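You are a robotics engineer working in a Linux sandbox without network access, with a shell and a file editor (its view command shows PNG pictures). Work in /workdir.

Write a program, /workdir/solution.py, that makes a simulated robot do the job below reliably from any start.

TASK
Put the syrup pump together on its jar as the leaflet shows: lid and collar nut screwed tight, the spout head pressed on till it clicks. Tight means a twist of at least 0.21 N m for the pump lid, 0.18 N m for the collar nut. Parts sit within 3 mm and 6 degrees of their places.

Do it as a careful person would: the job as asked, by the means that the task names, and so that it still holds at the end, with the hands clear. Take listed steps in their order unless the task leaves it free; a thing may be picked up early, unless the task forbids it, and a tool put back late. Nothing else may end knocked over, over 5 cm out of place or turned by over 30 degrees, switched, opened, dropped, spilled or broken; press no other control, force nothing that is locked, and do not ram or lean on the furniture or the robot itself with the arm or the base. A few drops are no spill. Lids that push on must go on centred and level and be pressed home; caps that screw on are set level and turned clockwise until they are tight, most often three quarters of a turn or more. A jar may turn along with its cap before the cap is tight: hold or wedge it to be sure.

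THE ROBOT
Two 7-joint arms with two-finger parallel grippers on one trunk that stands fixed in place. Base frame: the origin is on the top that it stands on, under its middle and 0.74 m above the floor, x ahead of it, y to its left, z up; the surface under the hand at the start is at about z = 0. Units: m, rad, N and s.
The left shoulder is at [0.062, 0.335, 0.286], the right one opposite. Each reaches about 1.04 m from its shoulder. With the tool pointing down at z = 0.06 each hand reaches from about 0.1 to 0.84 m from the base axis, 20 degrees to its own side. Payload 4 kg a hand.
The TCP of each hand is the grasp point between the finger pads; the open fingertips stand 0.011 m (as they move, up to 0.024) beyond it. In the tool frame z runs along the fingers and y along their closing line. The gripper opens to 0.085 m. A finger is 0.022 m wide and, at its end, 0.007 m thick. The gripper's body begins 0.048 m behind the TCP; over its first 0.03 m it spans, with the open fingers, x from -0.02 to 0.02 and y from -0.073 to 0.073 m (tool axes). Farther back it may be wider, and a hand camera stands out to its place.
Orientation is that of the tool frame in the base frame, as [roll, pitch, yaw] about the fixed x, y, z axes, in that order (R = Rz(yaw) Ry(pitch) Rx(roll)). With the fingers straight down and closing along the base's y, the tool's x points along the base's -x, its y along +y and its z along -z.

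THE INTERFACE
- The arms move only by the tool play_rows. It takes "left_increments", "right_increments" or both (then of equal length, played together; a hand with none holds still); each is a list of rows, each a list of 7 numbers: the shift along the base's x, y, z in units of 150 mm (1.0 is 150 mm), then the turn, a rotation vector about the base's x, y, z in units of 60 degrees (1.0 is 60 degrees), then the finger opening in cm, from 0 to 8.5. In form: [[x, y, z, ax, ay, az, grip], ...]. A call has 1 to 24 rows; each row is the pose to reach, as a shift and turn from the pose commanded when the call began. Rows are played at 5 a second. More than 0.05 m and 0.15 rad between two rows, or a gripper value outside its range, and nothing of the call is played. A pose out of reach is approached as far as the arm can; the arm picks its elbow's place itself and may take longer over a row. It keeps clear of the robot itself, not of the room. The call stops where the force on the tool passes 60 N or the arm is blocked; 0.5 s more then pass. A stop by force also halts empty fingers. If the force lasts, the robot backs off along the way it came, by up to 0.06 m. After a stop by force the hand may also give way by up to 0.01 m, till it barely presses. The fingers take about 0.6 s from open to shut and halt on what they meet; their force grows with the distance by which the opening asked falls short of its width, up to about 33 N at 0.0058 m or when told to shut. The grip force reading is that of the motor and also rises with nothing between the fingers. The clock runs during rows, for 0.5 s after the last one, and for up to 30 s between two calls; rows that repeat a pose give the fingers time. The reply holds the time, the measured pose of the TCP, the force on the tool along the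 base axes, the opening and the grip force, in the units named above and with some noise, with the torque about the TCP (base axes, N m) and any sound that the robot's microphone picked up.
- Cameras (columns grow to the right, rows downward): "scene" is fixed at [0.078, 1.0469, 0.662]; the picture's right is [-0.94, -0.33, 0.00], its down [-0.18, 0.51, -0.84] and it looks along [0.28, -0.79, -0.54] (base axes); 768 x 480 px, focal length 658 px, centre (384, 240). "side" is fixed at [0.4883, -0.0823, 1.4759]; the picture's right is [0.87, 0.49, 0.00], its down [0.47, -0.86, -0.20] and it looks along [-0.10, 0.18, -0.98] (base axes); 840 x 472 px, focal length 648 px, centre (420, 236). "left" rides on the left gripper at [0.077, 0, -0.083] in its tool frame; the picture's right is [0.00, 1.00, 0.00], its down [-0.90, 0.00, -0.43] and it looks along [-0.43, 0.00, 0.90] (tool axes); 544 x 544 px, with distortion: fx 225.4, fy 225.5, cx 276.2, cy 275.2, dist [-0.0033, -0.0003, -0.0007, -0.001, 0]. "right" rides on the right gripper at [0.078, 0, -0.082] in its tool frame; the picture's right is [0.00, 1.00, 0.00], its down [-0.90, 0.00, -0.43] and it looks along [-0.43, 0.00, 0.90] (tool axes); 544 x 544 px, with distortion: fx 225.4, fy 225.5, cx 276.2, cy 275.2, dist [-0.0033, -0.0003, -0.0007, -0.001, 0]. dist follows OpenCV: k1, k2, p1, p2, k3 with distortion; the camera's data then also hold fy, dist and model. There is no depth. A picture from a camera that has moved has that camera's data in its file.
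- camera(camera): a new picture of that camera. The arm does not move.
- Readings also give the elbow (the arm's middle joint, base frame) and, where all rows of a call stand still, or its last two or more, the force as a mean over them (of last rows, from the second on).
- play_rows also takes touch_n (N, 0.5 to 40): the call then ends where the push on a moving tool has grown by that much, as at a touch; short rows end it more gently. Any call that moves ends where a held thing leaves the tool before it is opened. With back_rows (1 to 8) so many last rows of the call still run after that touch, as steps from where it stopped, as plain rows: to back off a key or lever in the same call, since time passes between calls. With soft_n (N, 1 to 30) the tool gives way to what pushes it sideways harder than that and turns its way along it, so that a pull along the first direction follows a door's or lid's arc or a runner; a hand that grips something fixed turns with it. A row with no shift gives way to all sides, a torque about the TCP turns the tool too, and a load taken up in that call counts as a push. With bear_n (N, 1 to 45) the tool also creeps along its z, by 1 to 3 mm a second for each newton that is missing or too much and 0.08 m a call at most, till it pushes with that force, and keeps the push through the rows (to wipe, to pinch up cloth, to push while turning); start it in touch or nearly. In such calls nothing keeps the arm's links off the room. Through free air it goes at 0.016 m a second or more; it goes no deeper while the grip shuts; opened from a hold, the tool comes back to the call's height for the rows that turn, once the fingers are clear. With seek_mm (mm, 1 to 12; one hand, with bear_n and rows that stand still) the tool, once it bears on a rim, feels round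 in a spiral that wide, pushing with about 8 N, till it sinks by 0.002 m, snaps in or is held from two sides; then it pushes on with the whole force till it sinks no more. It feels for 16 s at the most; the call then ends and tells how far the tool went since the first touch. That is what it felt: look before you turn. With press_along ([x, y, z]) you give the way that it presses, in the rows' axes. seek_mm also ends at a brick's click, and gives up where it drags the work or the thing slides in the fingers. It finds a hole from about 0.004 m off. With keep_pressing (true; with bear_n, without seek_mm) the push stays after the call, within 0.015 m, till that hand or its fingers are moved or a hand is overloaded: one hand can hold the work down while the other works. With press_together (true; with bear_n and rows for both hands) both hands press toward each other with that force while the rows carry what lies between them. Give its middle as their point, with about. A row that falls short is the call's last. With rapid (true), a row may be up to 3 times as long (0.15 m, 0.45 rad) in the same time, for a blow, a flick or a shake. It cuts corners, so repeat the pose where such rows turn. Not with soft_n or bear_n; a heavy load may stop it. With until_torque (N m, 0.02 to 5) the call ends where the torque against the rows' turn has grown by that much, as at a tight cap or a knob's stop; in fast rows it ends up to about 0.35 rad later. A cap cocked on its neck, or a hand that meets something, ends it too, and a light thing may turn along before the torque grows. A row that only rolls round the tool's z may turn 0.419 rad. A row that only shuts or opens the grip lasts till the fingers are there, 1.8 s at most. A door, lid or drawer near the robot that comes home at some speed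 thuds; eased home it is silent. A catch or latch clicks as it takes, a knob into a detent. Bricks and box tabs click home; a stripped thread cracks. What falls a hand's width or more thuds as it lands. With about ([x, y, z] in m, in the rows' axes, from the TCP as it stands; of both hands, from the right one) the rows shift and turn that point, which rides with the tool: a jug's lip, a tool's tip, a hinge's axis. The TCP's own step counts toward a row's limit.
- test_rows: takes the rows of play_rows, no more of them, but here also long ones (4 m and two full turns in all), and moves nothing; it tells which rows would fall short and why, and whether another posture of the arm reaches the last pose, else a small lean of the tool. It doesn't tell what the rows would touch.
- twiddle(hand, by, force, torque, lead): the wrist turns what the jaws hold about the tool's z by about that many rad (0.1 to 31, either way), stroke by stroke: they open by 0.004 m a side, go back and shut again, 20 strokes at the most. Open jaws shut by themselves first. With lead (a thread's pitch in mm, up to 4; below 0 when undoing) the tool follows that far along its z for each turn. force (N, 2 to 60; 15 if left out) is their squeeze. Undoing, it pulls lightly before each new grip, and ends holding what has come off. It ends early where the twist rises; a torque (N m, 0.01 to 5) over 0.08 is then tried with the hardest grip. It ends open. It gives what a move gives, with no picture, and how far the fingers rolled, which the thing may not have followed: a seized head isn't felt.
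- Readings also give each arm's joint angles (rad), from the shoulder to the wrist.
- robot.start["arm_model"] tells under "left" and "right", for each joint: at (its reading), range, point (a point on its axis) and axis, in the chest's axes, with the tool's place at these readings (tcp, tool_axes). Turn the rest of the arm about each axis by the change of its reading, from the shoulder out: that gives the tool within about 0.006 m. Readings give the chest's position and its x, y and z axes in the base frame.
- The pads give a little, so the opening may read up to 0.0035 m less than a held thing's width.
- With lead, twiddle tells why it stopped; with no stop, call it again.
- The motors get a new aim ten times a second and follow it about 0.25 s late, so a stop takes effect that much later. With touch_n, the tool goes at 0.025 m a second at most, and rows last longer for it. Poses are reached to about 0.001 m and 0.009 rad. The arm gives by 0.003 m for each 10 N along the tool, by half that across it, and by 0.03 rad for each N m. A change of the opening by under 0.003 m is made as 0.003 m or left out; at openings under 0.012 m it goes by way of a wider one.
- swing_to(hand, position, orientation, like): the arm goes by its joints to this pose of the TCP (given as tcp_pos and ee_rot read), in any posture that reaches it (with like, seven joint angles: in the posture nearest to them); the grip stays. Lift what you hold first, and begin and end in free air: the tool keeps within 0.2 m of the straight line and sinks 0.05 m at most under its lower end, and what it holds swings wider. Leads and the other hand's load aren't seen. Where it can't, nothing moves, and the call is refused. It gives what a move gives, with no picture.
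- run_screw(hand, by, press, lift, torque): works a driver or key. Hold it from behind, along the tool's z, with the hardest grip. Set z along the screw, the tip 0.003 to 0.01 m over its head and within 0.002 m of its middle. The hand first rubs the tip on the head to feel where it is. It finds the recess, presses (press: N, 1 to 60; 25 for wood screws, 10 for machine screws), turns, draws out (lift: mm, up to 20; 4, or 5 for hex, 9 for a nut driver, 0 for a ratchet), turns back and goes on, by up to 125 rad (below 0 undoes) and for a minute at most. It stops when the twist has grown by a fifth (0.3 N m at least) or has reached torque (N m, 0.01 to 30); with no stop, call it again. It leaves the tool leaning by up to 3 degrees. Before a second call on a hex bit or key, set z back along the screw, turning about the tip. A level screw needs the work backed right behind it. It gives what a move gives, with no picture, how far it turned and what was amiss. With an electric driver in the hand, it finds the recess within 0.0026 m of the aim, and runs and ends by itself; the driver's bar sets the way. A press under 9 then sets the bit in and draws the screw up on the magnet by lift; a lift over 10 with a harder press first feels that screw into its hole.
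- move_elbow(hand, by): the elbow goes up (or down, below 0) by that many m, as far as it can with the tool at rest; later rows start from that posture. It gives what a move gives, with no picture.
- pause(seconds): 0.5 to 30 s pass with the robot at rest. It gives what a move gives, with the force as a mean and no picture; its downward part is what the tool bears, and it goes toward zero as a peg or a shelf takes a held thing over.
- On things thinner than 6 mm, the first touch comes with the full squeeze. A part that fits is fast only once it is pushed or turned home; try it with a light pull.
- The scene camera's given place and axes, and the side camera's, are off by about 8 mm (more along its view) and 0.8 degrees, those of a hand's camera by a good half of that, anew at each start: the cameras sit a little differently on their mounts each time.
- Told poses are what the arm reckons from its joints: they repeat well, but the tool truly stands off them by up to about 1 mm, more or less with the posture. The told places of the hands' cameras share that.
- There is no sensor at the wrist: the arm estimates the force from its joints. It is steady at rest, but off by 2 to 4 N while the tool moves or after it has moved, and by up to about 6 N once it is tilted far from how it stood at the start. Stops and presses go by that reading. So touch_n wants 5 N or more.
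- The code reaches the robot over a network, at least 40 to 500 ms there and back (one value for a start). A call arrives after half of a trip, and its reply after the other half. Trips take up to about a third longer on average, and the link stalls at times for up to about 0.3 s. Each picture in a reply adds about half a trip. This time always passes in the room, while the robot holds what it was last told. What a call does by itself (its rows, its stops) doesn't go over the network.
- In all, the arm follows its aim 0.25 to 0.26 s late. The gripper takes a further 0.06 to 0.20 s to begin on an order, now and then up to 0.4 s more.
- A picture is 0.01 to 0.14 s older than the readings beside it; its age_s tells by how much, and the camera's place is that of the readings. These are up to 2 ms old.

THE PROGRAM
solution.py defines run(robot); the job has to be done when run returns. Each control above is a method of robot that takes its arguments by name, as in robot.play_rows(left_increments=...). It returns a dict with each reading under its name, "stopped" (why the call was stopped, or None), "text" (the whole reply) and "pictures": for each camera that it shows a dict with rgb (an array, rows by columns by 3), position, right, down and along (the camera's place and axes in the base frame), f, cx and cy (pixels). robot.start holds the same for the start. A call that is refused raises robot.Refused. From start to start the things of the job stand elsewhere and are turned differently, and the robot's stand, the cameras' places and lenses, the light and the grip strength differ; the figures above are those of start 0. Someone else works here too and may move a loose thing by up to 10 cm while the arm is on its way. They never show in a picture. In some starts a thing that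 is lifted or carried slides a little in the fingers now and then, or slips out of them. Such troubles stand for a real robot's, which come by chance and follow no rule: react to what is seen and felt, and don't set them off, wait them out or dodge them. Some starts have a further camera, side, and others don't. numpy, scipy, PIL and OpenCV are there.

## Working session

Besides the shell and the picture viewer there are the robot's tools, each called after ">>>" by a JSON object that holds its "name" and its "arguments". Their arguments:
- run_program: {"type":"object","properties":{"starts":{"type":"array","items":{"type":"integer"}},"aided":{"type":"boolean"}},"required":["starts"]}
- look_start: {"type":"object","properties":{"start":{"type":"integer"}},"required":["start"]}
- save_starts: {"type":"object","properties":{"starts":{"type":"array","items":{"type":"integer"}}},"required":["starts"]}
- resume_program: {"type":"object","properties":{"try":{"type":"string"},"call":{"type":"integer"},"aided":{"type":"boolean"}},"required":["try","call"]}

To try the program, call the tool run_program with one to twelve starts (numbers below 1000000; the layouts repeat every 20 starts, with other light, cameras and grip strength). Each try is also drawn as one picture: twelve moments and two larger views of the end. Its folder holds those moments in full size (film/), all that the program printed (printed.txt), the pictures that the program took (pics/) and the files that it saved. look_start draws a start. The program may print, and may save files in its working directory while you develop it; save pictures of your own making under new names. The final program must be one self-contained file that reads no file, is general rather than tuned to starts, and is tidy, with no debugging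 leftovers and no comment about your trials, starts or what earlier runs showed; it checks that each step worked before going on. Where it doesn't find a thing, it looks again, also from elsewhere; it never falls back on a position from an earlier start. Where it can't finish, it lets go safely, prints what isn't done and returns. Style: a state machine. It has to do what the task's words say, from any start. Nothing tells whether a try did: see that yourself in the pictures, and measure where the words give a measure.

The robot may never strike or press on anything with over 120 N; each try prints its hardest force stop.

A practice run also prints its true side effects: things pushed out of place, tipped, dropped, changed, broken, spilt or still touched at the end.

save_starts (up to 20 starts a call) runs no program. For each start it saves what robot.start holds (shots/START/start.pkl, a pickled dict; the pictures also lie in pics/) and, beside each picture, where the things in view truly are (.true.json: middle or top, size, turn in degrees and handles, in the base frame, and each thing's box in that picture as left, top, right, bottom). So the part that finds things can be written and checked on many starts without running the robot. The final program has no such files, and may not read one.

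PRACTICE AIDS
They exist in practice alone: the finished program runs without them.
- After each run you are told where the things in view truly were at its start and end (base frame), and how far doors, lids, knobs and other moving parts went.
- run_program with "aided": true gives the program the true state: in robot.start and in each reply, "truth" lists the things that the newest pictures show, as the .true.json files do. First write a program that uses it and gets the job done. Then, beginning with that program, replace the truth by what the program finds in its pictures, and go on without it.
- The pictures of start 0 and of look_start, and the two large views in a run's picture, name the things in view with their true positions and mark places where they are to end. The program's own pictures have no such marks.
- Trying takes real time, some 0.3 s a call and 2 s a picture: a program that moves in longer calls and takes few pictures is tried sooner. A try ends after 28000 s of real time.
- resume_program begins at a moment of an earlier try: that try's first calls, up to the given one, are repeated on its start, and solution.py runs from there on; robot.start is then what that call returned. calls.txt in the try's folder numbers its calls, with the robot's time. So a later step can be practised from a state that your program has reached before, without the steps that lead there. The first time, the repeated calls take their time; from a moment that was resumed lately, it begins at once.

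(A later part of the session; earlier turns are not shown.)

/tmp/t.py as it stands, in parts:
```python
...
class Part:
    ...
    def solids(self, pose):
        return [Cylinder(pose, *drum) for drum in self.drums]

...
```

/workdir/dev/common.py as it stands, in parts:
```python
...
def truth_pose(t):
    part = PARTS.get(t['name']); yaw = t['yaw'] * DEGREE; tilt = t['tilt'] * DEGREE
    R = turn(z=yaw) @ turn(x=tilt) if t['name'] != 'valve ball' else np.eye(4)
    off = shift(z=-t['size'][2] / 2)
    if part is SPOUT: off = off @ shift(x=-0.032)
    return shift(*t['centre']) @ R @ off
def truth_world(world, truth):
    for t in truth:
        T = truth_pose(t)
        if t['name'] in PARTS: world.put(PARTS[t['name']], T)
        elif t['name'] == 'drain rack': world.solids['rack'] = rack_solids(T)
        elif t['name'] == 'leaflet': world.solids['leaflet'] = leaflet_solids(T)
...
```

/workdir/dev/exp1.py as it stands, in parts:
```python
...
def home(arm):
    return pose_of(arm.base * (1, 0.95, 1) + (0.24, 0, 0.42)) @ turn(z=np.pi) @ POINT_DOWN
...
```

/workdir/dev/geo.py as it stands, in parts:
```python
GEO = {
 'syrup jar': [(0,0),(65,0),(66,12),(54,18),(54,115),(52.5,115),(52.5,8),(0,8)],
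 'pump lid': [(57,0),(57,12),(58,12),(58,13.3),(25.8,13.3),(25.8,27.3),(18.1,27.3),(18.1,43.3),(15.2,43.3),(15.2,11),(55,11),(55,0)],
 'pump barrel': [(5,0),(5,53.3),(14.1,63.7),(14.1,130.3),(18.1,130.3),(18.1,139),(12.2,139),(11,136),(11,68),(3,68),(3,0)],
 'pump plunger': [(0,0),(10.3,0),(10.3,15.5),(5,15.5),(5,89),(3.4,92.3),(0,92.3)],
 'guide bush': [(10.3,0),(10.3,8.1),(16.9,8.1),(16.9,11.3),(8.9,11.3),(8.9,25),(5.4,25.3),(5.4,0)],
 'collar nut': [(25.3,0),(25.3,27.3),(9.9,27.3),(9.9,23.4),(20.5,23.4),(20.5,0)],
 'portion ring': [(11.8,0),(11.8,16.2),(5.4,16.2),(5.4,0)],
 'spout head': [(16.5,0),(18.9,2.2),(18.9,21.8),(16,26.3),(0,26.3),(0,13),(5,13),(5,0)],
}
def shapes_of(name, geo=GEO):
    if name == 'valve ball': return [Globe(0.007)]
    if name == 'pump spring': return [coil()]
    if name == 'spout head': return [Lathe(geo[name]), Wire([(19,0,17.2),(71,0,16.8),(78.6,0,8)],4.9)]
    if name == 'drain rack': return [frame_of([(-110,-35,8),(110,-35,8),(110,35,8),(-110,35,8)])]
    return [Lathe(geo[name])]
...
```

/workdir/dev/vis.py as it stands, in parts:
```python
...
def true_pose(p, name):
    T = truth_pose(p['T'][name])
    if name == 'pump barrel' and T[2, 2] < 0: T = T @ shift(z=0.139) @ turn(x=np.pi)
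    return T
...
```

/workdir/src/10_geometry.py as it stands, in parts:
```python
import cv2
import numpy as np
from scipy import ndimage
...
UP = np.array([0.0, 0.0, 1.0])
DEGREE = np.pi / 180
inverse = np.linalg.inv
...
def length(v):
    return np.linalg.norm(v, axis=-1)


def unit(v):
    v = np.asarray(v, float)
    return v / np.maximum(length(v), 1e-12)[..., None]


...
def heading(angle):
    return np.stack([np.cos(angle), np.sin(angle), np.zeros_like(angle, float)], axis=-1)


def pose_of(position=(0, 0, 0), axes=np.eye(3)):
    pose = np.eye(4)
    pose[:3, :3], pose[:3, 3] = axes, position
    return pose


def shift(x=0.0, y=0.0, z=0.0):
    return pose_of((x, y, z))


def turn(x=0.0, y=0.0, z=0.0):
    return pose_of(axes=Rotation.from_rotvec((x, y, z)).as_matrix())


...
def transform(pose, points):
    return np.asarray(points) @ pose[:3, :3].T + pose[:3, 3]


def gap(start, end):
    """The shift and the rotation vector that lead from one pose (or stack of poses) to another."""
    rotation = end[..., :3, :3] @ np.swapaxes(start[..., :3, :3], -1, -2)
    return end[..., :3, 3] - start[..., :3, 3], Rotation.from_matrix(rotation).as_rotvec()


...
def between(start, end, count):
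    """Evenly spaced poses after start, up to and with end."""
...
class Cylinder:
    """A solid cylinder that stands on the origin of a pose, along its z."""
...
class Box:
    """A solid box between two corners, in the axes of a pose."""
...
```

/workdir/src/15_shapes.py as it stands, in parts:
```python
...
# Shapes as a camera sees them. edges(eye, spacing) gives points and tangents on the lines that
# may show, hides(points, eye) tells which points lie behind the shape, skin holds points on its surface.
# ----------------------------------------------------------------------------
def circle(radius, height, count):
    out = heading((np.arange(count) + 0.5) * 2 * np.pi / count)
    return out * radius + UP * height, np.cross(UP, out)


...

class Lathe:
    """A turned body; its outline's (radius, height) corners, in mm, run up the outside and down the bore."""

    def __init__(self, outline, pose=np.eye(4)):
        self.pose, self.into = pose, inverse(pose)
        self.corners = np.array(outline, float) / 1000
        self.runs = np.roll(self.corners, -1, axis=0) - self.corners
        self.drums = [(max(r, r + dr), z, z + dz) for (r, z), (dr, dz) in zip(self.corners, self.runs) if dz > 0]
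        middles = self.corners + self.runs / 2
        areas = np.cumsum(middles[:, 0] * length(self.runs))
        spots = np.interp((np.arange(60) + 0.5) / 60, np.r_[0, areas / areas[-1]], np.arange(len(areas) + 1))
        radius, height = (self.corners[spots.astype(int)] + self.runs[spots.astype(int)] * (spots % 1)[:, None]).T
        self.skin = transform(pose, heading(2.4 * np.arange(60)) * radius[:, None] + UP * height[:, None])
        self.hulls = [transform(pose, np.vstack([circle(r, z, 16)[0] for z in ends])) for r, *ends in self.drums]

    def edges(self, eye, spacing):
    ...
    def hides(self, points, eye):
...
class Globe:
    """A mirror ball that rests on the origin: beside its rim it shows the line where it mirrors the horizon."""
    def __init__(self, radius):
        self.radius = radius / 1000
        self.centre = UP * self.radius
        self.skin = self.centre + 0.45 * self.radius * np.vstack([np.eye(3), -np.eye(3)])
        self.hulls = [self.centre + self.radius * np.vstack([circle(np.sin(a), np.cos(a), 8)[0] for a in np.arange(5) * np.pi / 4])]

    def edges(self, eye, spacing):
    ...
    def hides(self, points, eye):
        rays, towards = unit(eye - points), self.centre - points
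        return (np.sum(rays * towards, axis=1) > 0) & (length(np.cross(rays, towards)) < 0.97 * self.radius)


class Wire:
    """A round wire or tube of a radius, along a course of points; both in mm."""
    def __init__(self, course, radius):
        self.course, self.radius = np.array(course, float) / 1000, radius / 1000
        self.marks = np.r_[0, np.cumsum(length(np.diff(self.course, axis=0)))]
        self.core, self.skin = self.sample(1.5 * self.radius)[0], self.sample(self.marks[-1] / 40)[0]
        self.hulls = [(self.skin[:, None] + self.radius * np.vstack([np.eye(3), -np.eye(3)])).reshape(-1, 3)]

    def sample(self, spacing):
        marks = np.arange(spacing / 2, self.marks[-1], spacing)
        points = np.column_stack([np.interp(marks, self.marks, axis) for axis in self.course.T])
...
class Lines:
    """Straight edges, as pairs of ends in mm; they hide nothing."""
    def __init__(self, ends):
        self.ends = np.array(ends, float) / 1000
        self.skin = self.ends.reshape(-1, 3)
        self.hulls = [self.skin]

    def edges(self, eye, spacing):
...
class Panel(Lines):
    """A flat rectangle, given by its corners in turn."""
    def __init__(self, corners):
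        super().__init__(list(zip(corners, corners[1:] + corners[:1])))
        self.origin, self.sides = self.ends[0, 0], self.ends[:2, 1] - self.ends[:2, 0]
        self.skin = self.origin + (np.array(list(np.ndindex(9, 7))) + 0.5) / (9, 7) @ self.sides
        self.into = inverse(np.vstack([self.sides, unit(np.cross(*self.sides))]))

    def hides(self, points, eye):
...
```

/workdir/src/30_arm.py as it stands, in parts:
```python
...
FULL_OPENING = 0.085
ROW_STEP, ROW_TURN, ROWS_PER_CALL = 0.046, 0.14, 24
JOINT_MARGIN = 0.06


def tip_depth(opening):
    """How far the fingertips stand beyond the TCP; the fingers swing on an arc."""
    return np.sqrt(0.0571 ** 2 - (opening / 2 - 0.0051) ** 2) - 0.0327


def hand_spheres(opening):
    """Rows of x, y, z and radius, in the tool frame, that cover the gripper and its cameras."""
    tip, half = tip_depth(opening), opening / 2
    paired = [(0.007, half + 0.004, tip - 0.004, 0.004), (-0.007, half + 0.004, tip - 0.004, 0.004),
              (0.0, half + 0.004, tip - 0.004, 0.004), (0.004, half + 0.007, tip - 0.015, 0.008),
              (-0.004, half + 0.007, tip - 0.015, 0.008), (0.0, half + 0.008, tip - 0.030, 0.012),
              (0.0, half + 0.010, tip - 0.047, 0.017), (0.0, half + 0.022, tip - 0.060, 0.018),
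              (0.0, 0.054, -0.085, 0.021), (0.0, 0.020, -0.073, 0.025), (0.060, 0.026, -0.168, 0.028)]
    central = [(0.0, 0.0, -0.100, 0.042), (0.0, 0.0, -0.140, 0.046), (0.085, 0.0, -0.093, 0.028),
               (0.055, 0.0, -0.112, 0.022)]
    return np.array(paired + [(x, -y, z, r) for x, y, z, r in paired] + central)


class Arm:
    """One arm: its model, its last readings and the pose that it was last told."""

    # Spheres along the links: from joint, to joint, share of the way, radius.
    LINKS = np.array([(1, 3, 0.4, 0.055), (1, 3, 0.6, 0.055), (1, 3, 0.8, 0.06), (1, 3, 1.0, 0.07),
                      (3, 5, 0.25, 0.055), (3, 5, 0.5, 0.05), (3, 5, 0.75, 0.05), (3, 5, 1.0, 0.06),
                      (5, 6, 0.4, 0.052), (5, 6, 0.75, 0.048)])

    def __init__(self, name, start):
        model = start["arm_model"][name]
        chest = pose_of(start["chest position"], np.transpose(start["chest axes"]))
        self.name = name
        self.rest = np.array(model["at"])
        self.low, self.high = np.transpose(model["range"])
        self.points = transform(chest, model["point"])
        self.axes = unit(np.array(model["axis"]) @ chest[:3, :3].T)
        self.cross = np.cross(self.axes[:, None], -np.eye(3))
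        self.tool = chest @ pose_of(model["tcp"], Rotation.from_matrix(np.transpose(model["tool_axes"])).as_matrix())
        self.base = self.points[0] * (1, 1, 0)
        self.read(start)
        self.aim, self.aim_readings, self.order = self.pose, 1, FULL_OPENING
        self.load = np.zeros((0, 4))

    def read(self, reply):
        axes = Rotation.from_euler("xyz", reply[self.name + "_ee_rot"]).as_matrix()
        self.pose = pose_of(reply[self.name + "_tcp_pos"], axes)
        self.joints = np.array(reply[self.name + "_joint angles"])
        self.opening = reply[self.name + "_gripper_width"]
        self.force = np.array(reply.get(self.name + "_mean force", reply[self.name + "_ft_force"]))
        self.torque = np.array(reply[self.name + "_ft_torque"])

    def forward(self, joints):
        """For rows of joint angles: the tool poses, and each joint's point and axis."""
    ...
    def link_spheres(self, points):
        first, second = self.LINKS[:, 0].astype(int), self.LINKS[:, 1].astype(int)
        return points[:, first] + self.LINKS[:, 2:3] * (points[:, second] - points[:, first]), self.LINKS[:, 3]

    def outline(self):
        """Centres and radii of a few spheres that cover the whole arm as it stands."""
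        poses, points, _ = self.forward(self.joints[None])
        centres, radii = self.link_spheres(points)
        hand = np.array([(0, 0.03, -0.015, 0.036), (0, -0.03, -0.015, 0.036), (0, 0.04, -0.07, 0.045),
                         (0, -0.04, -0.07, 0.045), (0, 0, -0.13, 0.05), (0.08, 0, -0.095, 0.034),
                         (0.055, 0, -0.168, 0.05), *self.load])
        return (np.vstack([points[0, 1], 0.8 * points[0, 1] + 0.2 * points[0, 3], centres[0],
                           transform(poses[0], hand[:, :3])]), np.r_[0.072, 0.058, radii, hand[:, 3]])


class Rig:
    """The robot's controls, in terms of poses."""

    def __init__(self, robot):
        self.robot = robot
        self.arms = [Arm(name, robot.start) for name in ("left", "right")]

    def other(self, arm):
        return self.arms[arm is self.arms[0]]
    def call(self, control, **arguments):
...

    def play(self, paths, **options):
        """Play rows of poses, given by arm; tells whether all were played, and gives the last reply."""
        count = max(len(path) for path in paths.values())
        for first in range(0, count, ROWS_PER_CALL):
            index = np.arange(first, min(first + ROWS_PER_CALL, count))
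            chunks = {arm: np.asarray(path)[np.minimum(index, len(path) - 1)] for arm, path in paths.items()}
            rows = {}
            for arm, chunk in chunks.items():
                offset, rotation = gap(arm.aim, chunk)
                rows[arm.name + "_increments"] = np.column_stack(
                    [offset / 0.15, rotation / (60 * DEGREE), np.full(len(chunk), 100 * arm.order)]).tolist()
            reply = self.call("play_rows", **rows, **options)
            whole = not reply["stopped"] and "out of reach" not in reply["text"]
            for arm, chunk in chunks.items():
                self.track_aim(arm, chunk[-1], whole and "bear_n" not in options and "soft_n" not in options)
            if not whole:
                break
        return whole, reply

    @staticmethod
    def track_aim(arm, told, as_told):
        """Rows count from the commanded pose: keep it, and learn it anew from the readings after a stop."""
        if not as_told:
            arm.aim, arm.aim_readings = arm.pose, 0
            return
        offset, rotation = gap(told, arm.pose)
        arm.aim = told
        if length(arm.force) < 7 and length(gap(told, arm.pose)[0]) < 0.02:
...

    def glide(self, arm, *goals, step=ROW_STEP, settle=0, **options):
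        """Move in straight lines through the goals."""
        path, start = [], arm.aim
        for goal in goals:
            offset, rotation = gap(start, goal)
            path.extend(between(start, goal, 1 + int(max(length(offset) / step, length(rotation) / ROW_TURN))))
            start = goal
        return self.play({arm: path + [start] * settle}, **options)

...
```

View /workdir/view/s.png

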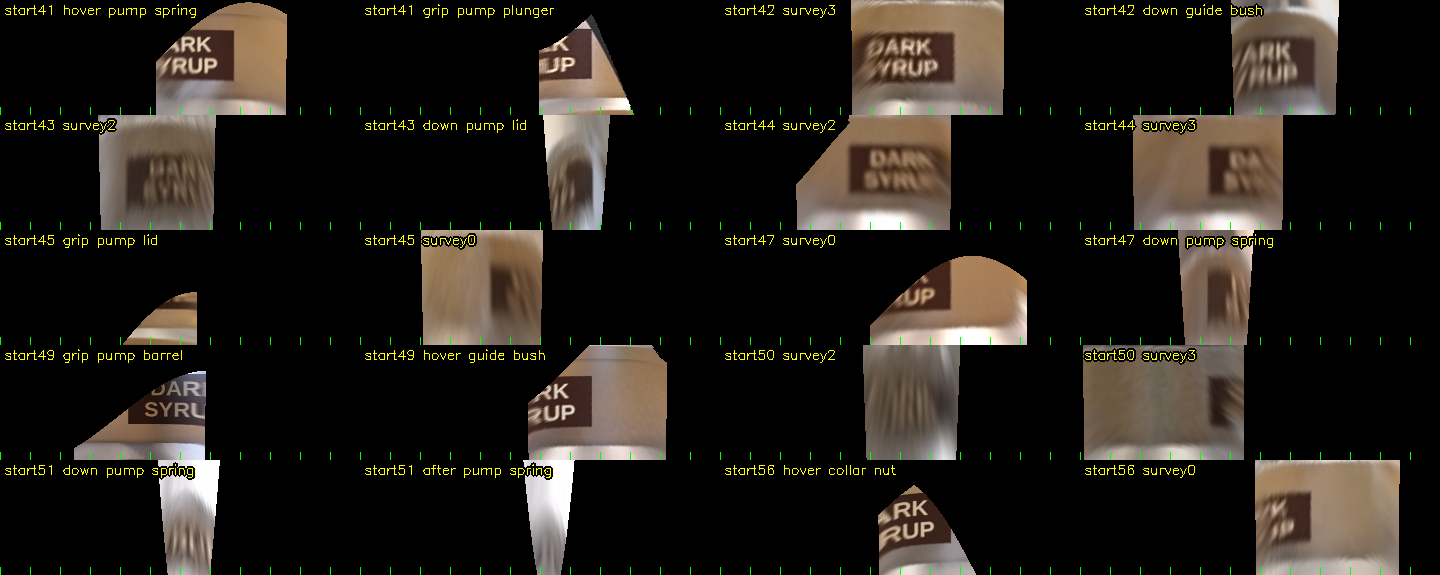

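```bash
cd /workdir
python3 - <<'E'
import re
p='src/10_geometry.py'; s=open(p).read()
s=s.replace("import cv2\n","from collections import Counter, namedtuple\nfrom itertools import islice\n\nimport cv2\n")
s=s.replace('''def gap(start, end):''','''def transform_all(poses, points):
    """The points as each pose of a stack places them."""
    return points @ np.swapaxes(poses[:, :3, :3], 1, 2) + poses[:, None, :3, 3]


def gap(start, end):''')
open(p,'w').write(s)
p='src/15_shapes.py'; s=open(p).read()
s=s.replace("# may show, hides(points, eye) tells which points lie behind the shape, skin holds points on its surface.",
"# may show, and hides(points, eye) tells which points lie behind the shape. skin holds points on\n# its surface, hulls convex bodies that cover it, and solids the same for keeping clear of it.")
s=s.replace('''        self.pose, self.into = pose, inverse(pose)
        self.corners''','''        self.outline, self.pose, self.into = outline, pose, inverse(pose)
        self.corners''')
s=s.replace('''        self.drums = [(max(r, r + dr), z, z + dz) for (r, z), (dr, dz) in zip(self.corners, self.runs) if dz > 0]
''','''        drums = [(max(r, r + dr), z, z + dz) for (r, z), (dr, dz) in zip(self.corners, self.runs) if dz > 0]
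''')
s=s.replace('''for z in ends])) for r, *ends in self.drums]
''','''for z in ends])) for r, *ends in drums]
        self.solids = [Cylinder(pose, *drum) for drum in drums]
''')
s=s.replace('''        self.hulls = [self.centre + self.radius * np.vstack([circle(np.sin(a), np.cos(a), 8)[0] for a in np.arange(5) * np.pi / 4])]
''','''        self.hulls = [self.centre + self.radius * SPHERE]
        self.solids = [Cylinder(np.eye(4), self.radius, 0, 2 * self.radius)]
''')
s=s.replace('''class Lathe:''','''SPHERE = np.vstack([circle(np.sin(angle), np.cos(angle), 8)[0] for angle in np.arange(5) * np.pi / 4])


class Lathe:''')
s=s.replace('''np.vstack([np.eye(3), -np.eye(3)])).reshape(-1, 3)]

    def sample''','''np.vstack([np.eye(3), -np.eye(3)])).reshape(-1, 3)]
        self.solids = [Box(np.eye(4), self.hulls[0].min(axis=0), self.hulls[0].max(axis=0))]

    def sample''')
s=s.replace('''        self.hulls = [self.skin]
''','''        self.hulls, self.solids = [self.skin], []
''')
s=s.replace('''        self.into = inverse(np.vstack([self.sides, unit(np.cross(*self.sides))]))
''','''        axes = np.vstack([self.sides, unit(np.cross(*self.sides))])
        self.into = inverse(axes)
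        self.solids = [Box(pose_of(self.origin, unit(axes).T), (0, 0, -0.008), (*length(self.sides), 0))]
''')
open(p,'w').write(s)
E
cat > src/20_parts.py <<'E'


# ----------------------------------------------------------------------------
# The things of the job. A thing's frame has its origin in the middle of its foot, z up as it is built in.
# Dimensions in this table are in mm and degrees.
# ----------------------------------------------------------------------------

class Thing:
    """Something to find and keep clear of.

    Its first shape is its main body, which has the colour and is twice size wide.
    rests are the ways in which it can lie, as roll and pitch.
    """

    def __init__(self, name, colour, size, shapes, rests=((0, 0),), solids=()):
        self.name, self.colour, self.size, self.shapes = name, colour, size / 1000, shapes
        self.rests = [turn(y=pitch * DEGREE) @ turn(x=roll * DEGREE) for roll, pitch in rests]
        self.solids = solids or [solid for shape in shapes for solid in shape.solids]
        self.hulls = [hull for shape in shapes for hull in shape.hulls]
        self.corners, self.cloud = np.vstack(self.hulls), np.vstack([shape.skin for shape in shapes])
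        self.skin = np.vstack([shapes[0].skin, *[shape.skin for shape in shapes[1:] if isinstance(shape, Wire)]])
        self.round = all(isinstance(shape, (Lathe, Globe)) for shape in shapes)
        self.centre = shapes[0].skin.mean(axis=0) * (UP if self.round else 1)
        self.height, self.reach = self.corners[:, 2].max(), length(self.corners - self.centre).max()

    def resting(self, attitude, spot):
        """The pose in which it rests in that attitude, with its centre over the spot."""
        lowest = transform(attitude, self.corners)[:, 2].min()
        return pose_of(spot - transform(attitude, self.centre) * (1, 1, 0) - UP * lowest) @ attitude


class Part(Thing):
    """A part of the pump.

    grips are the width and height of the places to pinch it, the best first. The heights of its foot over
    the top are: release, the highest at which to let go; landing, where it comes to rest; seat, when it is home.
    """

    def __init__(self, *looks, grips, release, seat, landing=None, **more):
        super().__init__(*looks, **more)
        self.grips = np.array(grips) / 1000
        self.release, self.seat, self.landing = release / 1000, seat / 1000, (landing or seat) / 1000


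def spring_course():
    turns = np.linspace(0, 9, 217)
    return heading(2 * np.pi * turns) * 9.2 + UP * np.interp(turns, (0, 1, 8, 9), (1.1, 2.4, 42.6, 43.9))[:, None]


def peg(x, radius, top, bore=0):
    return Lathe([(radius, 8), (radius, top), (bore, top), (bore, 8)], shift(x / 1000))


def on_sheet(x, up):
    """A point of the leaflet's sloping sheet, which faces -y."""
    return x, up * np.cos(60 * DEGREE) - 96, up * np.sin(60 * DEGREE) + 1


JAR = Thing("syrup jar", "grey", 54,
            [Lathe([(0, 0), (65, 0), (66, 12), (54, 18), (54, 115), (52.5, 115), (52.5, 8), (0, 8)])])
RACK = Thing("drain rack", "green", 35,
             [Panel([(-110, -35, 8), (110, -35, 8), (110, 35, 8), (-110, 35, 8)]),
              peg(85, 12, 54, 6), peg(25, 15, 20, 11.5), peg(-30, 7, 22), peg(-85, 9, 20, 5)])
RACK_SOCKET = shift(0.025, 0, 0.008)
LEAFLET = Thing("leaflet", "white", 100,
                [Panel([on_sheet(-210, 0), on_sheet(210, 0), on_sheet(210, 305), on_sheet(-210, 305)]),
                 Lines([(on_sheet(x, 9), on_sheet(x, 272)) for x in (-101.5, 0, 101.5)]
                       + [(on_sheet(-203, up), on_sheet(203, up)) for up in (96.5, 184.5, 272)])])
LEAFLET.solids.append(Box(np.eye(4), (-0.21, 0.045, 0), (0.21, 0.1, 0.24)))

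LID = Part("pump lid", "grey", 58,
           [Lathe([(57, 0), (58, 13.3), (25.8, 13.3), (25.8, 27.3), (18.1, 27.3), (18.1, 43.3),
                   (15.2, 43.3), (15.2, 11), (55, 11), (55, 0)])],
           rests=[(0, 0), (0, 180), (0, 143)], grips=[(51.6, 21), (36.2, 36)], release=113, landing=111, seat=105)
BARREL = Part("pump barrel", "white", 15,
              [Lathe([(5, 0), (5, 53.3), (14.1, 63.7), (14.1, 130.3), (18.1, 130.3), (18.1, 139),
                      (12.2, 139), (11, 136), (11, 68), (3, 68), (3, 0)])],
              rests=[(0, 85), (0, 180)], grips=[(28.2, 112), (28.2, 96), (28.2, 80)], release=72, seat=18)
BALL = Part("valve ball", "grey", 6, [Globe(7)], grips=[(14, 7)], release=163, seat=84)
SPRING = Part("pump spring", "grey", 10, [Wire(spring_course(), 0.9)], solids=[Cylinder(np.eye(4), 0.0101, 0, 0.045)],
              rests=[(0, 0), (0, 90)], grips=[(20.2, 36), (20.2, 26)], release=146, seat=86)
PLUNGER = Part("pump plunger", "black", 9,
               [Lathe([(0, 0), (10.3, 0), (10.3, 15.5), (0, 15.5)]), Lathe([(5, 15.5), (5, 89), (3.4, 92.3), (0, 92.3), (0, 15.5)])],
               rests=[(0, 0), (0, 93)], grips=[(10, 78), (10, 60)], release=135, seat=131)
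BUSH = Part("guide bush", "blue", 15,
            [Lathe([(10.3, 0), (10.3, 8.1), (16.9, 8.1), (16.9, 11.3), (8.9, 11.3), (8.9, 25), (5.4, 25.3), (5.4, 0)])],
            rests=[(0, 0), (0, 180), (0, 120), (0, 51)], grips=[(17.8, 19), (33.8, 9.7), (20.6, 1.5)], release=151, seat=149)
NUT = Part("collar nut", "black", 25, [Lathe([(25.3, 0), (25.3, 27.3), (9.9, 27.3), (9.9, 23.4), (20.5, 23.4), (20.5, 0)])],
           rests=[(0, 0), (0, 180), (0, 90)], grips=[(50.6, 22), (50.6, 12)], release=147, landing=145, seat=140)
RING = Part("portion ring", "yellow", 12, [Lathe([(11.8, 0), (11.8, 16.2), (5.4, 16.2), (5.4, 0)])],
            rests=[(0, 0), (0, 90)], grips=[(23.6, 8)], release=200, seat=174)
SPOUT = Part("spout head", "red", 19,
             [Lathe([(16.5, 0), (18.9, 2.2), (18.9, 21.8), (16, 26.3), (0, 26.3), (0, 13), (5, 13), (5, 0)]),
              Wire([(19, 0, 17.2), (71, 0, 16.8), (78.6, 0, 8)], 4.9)],
             rests=[(0, 0), (180, 0), (90, 10), (-90, 10)], grips=[(37.8, 15)], release=221, landing=219, seat=210)

STEPS = [LID, BARREL, BALL, SPRING, PLUNGER, BUSH, NUT, RING, SPOUT]
SCREWED, IN_BORE = (LID, NUT), (BALL, SPRING)
THINGS = [JAR, LID, RACK, LEAFLET, NUT, BARREL, SPOUT, BUSH, RING, PLUNGER, SPRING, BALL]


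class World:
    """Where things are thought to be. stacked holds the parts on the jar, each with its pose on it."""

    FAR = 0.14

    def __init__(self, arms):
        self.poses, self.stacked = {}, {}
        self.posts = [Cylinder(pose_of(arm.base), 0.05, 0, 0.30) for arm in arms] + [
            Cylinder(np.eye(4), 0.055, 0, 0.1), Box(np.eye(4), (-0.1, -0.04, 0.07), (0.085, 0.04, 0.115)),
            Cylinder(shift(z=0.1) @ turn(y=-15 * DEGREE), 0.03, 0, 1.0)]
        self.top = None
        self.walls = [(np.array([1, 0, 0]), 0.6), (np.array([0, -1, 0]), 0.45)]

    def put(self, thing, pose):
        self.poses[thing] = pose
        if thing is JAR:
            self.poses.update({part: pose @ place for part, place in self.stacked.items()})

    def take(self, thing):
        self.poses.pop(thing, None)
        self.stacked.pop(thing, None)

    def stack(self, part, place):
        self.stacked[part] = place
        self.put(JAR, self.poses[JAR])

    def pump(self, without=None):
        """The jar with the turned parts that show on it, as one thing."""
        shapes = [Lathe(shape.outline, place) for part, place in self.stacked.items() if part is not without
                  for shape in part.shapes if isinstance(shape, Lathe)]
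        return Thing(JAR.name, JAR.colour, 1000 * JAR.size, JAR.shapes + shapes)

    def others(self, thing):
        """The things that may stand in front of it, with their poses."""
        own = [thing, *self.stacked] if thing is JAR else [thing]
        return [(other, pose) for other, pose in self.poses.items() if other not in own]

    def place_wall(self):
        """The room's wall runs along the edge of the top that the leaflet turns its back to."""
        back = self.poses[LEAFLET][:3, 1]
        normal = np.sign(back) * (np.abs(back) == np.abs(back).max())
        self.walls = [(normal, (self.top @ normal[:2]).max())]

    def distance(self, points, skip=(), top=True):
        """How far each point is from the nearest thing, up to FAR."""
        flat = points.reshape(-1, 3)
        room = np.min([np.minimum(flat[:, 2] if top else self.FAR + 0 * flat[:, 2], self.FAR),
                       *[post.distance(flat) for post in self.posts],
                       *[limit - flat @ normal for normal, limit in self.walls]], axis=0)
        for thing, pose in self.poses.items():
            near = np.flatnonzero(length(flat - transform(pose, thing.centre)) < thing.reach + room)
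            if thing not in skip and len(near):
                local = transform(inverse(pose), flat[near])
                room[near] = np.min([room[near], *[solid.distance(local) for solid in thing.solids]], axis=0)
        return room.reshape(points.shape[:-1])
E
python3 - <<'E'
p='/workdir/src/20_parts.py'; s=open(p).read()
s=s.replace('''        room = np.min([np.minimum(flat[:, 2] if top else self.FAR + 0 * flat[:, 2], self.FAR),
                       *[post.distance(flat) for post in self.posts],
                       *[limit - flat @ normal for normal, limit in self.walls]], axis=0)
''','''        room = np.min([*[post.distance(flat) for post in self.posts],
                       *[limit - flat @ normal for normal, limit in self.walls]], axis=0)
        room = np.minimum(room, np.minimum(flat[:, 2], self.FAR) if top else self.FAR)
''').replace("< thing.reach + room)","< thing.reach + np.maximum(room, 0))")
open(p,'w').write(s)

p='/workdir/src/30_arm.py'; s=open(p).read()
a=s.index('def hand_spheres'); b=s.index('class Arm:')
s=s[:a]+'''def hand_spheres(opening):
    """Rows of x, y, z and radius, in the tool frame, that cover the gripper and its cameras; the large ones first."""
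    tip, half = tip_depth(opening), opening / 2
    central = [(0, 0, -0.100, 0.042), (0, 0, -0.140, 0.046), (0.085, 0, -0.093, 0.028), (0.055, 0, -0.112, 0.022),
               (0, 0, -0.062, 0.014)]
    paired = [(0.060, 0.026, -0.168, 0.028), (0, 0.054, -0.085, 0.021), (0, half + 0.022, tip - 0.060, 0.018),
              (0, half + 0.0075, tip - 0.014, 0.0075), (0, 0.020, -0.073, 0.025), (0, half + 0.0075, tip - 0.028, 0.0075),
              *[(x, half + 0.013, tip - 0.048, 0.012) for x in (-0.005, 0.005)],
              *[(x, half + 0.0035, tip - back, 0.0035) for x in (-0.0075, 0.0075) for back in (0.0035, 0.013, 0.023, 0.034)],
              (0, half + 0.0035, tip - 0.0035, 0.0035)]
    return np.array(central + [(x, side * y, z, radius) for x, y, z, radius in paired for side in (1, -1)])


'''+s[b:]
s=s.replace('''        self.load = np.zeros((0, 4))
''','''        self.load = NO_LOAD
''').replace("JOINT_MARGIN = 0.06\n","JOINT_MARGIN = 0.06\nNO_LOAD = np.zeros((0, 4))\n")
a=s.index('    def outline(self):'); b=s.index('class Rig:')
s=s[:a]+'''    def outline(self, joints):
        """Centres, for each posture, and radii of a few spheres that cover the whole arm; the last seven are the hand."""
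        poses, points, _ = self.forward(joints)
        centres, radii = self.link_spheres(points)
        shoulder = np.stack([points[:, 1], 0.8 * points[:, 1] + 0.2 * points[:, 3]], axis=1)
        return (np.concatenate([shoulder, centres, transform_all(poses, self.HAND[:, :3])], axis=1),
                np.r_[0.072, 0.058, radii, self.HAND[:, 3]])


'''+s[b:]
s=s.replace('''(5, 6, 0.4, 0.052), (5, 6, 0.75, 0.048)])
''','''(5, 6, 0.4, 0.052), (5, 6, 0.75, 0.048)])
    HAND = np.array([(0, 0.03, -0.015, 0.036), (0, -0.03, -0.015, 0.036), (0, 0.04, -0.07, 0.045), (0, -0.04, -0.07, 0.045),
                     (0, 0, -0.13, 0.05), (0.08, 0, -0.095, 0.034), (0.055, 0, -0.168, 0.05)])
''')
a=s.index('    def play(self, paths'); b=s.index('    @staticmethod')
s=s[:a]+'''    def play(self, arm, path, **options):
        """Play rows of poses; tells whether all were played, and gives the last reply."""
        for first in range(0, len(path), ROWS_PER_CALL):
            chunk = np.asarray(path[first:first + ROWS_PER_CALL])
            offset, rotation = gap(arm.aim, chunk)
            rows = np.column_stack([offset / 0.15, rotation / (60 * DEGREE), np.full(len(chunk), 100 * arm.order)])
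            reply = self.call("play_rows", **{arm.name + "_increments": rows.tolist()}, **options)
            whole = not reply["stopped"] and not any(words in reply["text"] for words in ("out of reach", "would meet"))
            self.track_aim(arm, chunk[-1], whole and "bear_n" not in options)
            if not whole:
                break
        return whole, reply

'''+s[b:]
a=s.index('    def glide(')
s=s[:a]+'''    def glide(self, arm, *goals, step=ROW_STEP, **options):
        """Move in straight lines through the goals."""
        path = []
        for start, goal in zip([arm.aim, *goals], goals):
            offset, rotation = gap(start, goal)
            path.extend(between(start, goal, 1 + int(max(length(offset) / step, length(rotation) / ROW_TURN))))
        return self.play(arm, path, **options)

    def stay(self, arm, rows=1, **options):
        return self.play(arm, [arm.aim] * rows, **options)[1]

    def set_fingers(self, arm, opening):
        arm.order = float(np.clip(opening, 0, FULL_OPENING))
        self.stay(arm, 2)

    def picture(self, arm):
        self.stay(arm)
        return self.call("camera", camera=arm.name)["pictures"][arm.name]
'''
open(p,'w').write(s)
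E
grep -h -o -E "heard: [a-z ,]*|stopped[^|]*|out of reach[^|]*|would meet[^|]*|[a-z ]*falls? short[^|]*" runs/01*/out.txt runs/009*/out.txt runs/00[3-8]*/printed.txt | sed -E 's/[0-9.]+/N/g' | sort | uniq -c | sort -rn | head -20
```

```text
     27 out of reach, approached as far as the arm can: row N (row N: joint N, N at its end (N is at the shoulder); short by N m and N rad)']
     20 stopped in row N (left hand): the torque grew by the amount asked; the commanded pose is now the measured one
     18 stopped in row N (right hand): the force on the tool changed by as much as was asked; the commanded pose now lies on the row's line, as far along as the tool got
     16 stopped in row N (left hand): the force on the tool changed by as much as was asked; the commanded pose now lies on the row's line, as far along as the tool got
      9 stopped in row N (right hand): the torque grew by the amount asked; the commanded pose is now the measured one
      4 out of reach, approached as far as the arm can: row N (row N: joint N, N at its end (N is at the shoulder); short by N m and N rad)
      4 heard: snap
      3 stopped: the jaws are shut, and hold nothing
      3 out of reach, approached as far as the arm can: row N (row N: joint N, N at its end (N is at the shoulder); short by N m and N rad)', 'stops so far: N']
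      3 heard: thud
      2 stopped: the twist at the wrist rose to the torque asked for
      2 stopped in row N (right hand): the held thing left the tool; the commanded pose is now the measured one
      2 stopped in row N (left hand): the held thing left the tool; the commanded pose is now the measured one)
      2 stopped None err [ -N -N  N]
      2 stopped None err [ -N -N   -N]
      2 stopped None err [ -N   N -N]
      2 out of reach, approached as far as the arm can: row N']
      1 stopped': None, 'text': 'left hand would fall short: row N, N (row N: joint N at its end (N is at the shoulder); short by N m and N rad; no clear posture reaches the last pose from here)', 'left hand would fall short': 'row N, N (row N: joint N at its end (N is at the shoulder); short by N m and N rad; no clear posture reaches the last pose from here)', 'truth': [{'name': 'syrup jar', 'centre': [N, N, N], 'size': [N, N, N], 'yaw': -N, 'tilt': N, 'foot_top_z': [N, N]}, {'name': 'pump barrel', 'centre': [N, N, N], 'size': [N, N, N], 'yaw': N, 'tilt': N, 'foot_top_z': [-N, N]}, {'name': 'valve ball', 'centre': [N, -N, N], 'size': [N, N, N], 'yaw': N, 'tilt': N, 'foot_top_z': [N, N]}, {'name': 'pump spring', 'centre': [N, -N, N], 'size': [N, N, N], 'yaw': N, 'tilt': N, 'foot_top_z': [N, N]}, {'name': 'pump plunger', 'centre': [N, -N, N], 'size': [N, N, N], 'yaw': -N, 'tilt': N, 'foot_top_z': [N, N]}, {'name': 'guide bush', 'centre': [N, -N, N], 'size': [N, N, N], 'yaw': N, 'tilt': N, 'foot_top_z': [N, N]}, {'name': 'portion ring', 'centre': [N, -N, N], 'size': [N, N, N], 'yaw': N, 'tilt': N, 'foot_top_z': [N, N]}, {'name': 'pump lid', 'centre': [N, N, N], 'size': [N, N, N], 'yaw': -N, 'tilt': N, 'foot_top_z': [N, N]}, {'name': 'collar nut', 'centre': [N, -N, N], 'size': [N, N, N], 'yaw':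 -N, 'tilt': N, 'foot_top_z': [N, N]}, {'name': 'spout head', 'centre': [N, N, N], 'size': [N, N, N], 'yaw': N, 'tilt': N, 'foot_top_z': [N, N]}, {'name': 'drain rack', 'centre': [N, -N, N], 'size': [N, N, N], 'yaw': -N, 'tilt': N, 'foot_top_z': [N, N]}, {'name': 'leaflet', 'centre': [N, N, N], 'size': [N, N, N], 'yaw': -N, 'tilt': N, 'foot_top_z': [N, N]}], 'pictures': {}}
      1 stopped', 'text', 'taken', 'truth', 'pictures']
      1 stopped', 'text', 'clock', 'left_tcp_pos', 'left_ee_rot', 'left_ft_force', 'left_ft_torque', 'left_gripper_width', 'left_grip_force', 'left_joint angles', 'left_elbow', 'right_tcp_pos', 'right_ee_rot', 'right_ft_force', 'right_ft_torque', 'right_gripper_width', 'right_grip_force', 'right_joint angles', 'right_elbow', "left joints allow a turn about the tool's z of", 'chest position', 'chest axes', 'truth', 'pictures', 'arm_model'])grep: runs/009*/out.txt: No such file or directory
```

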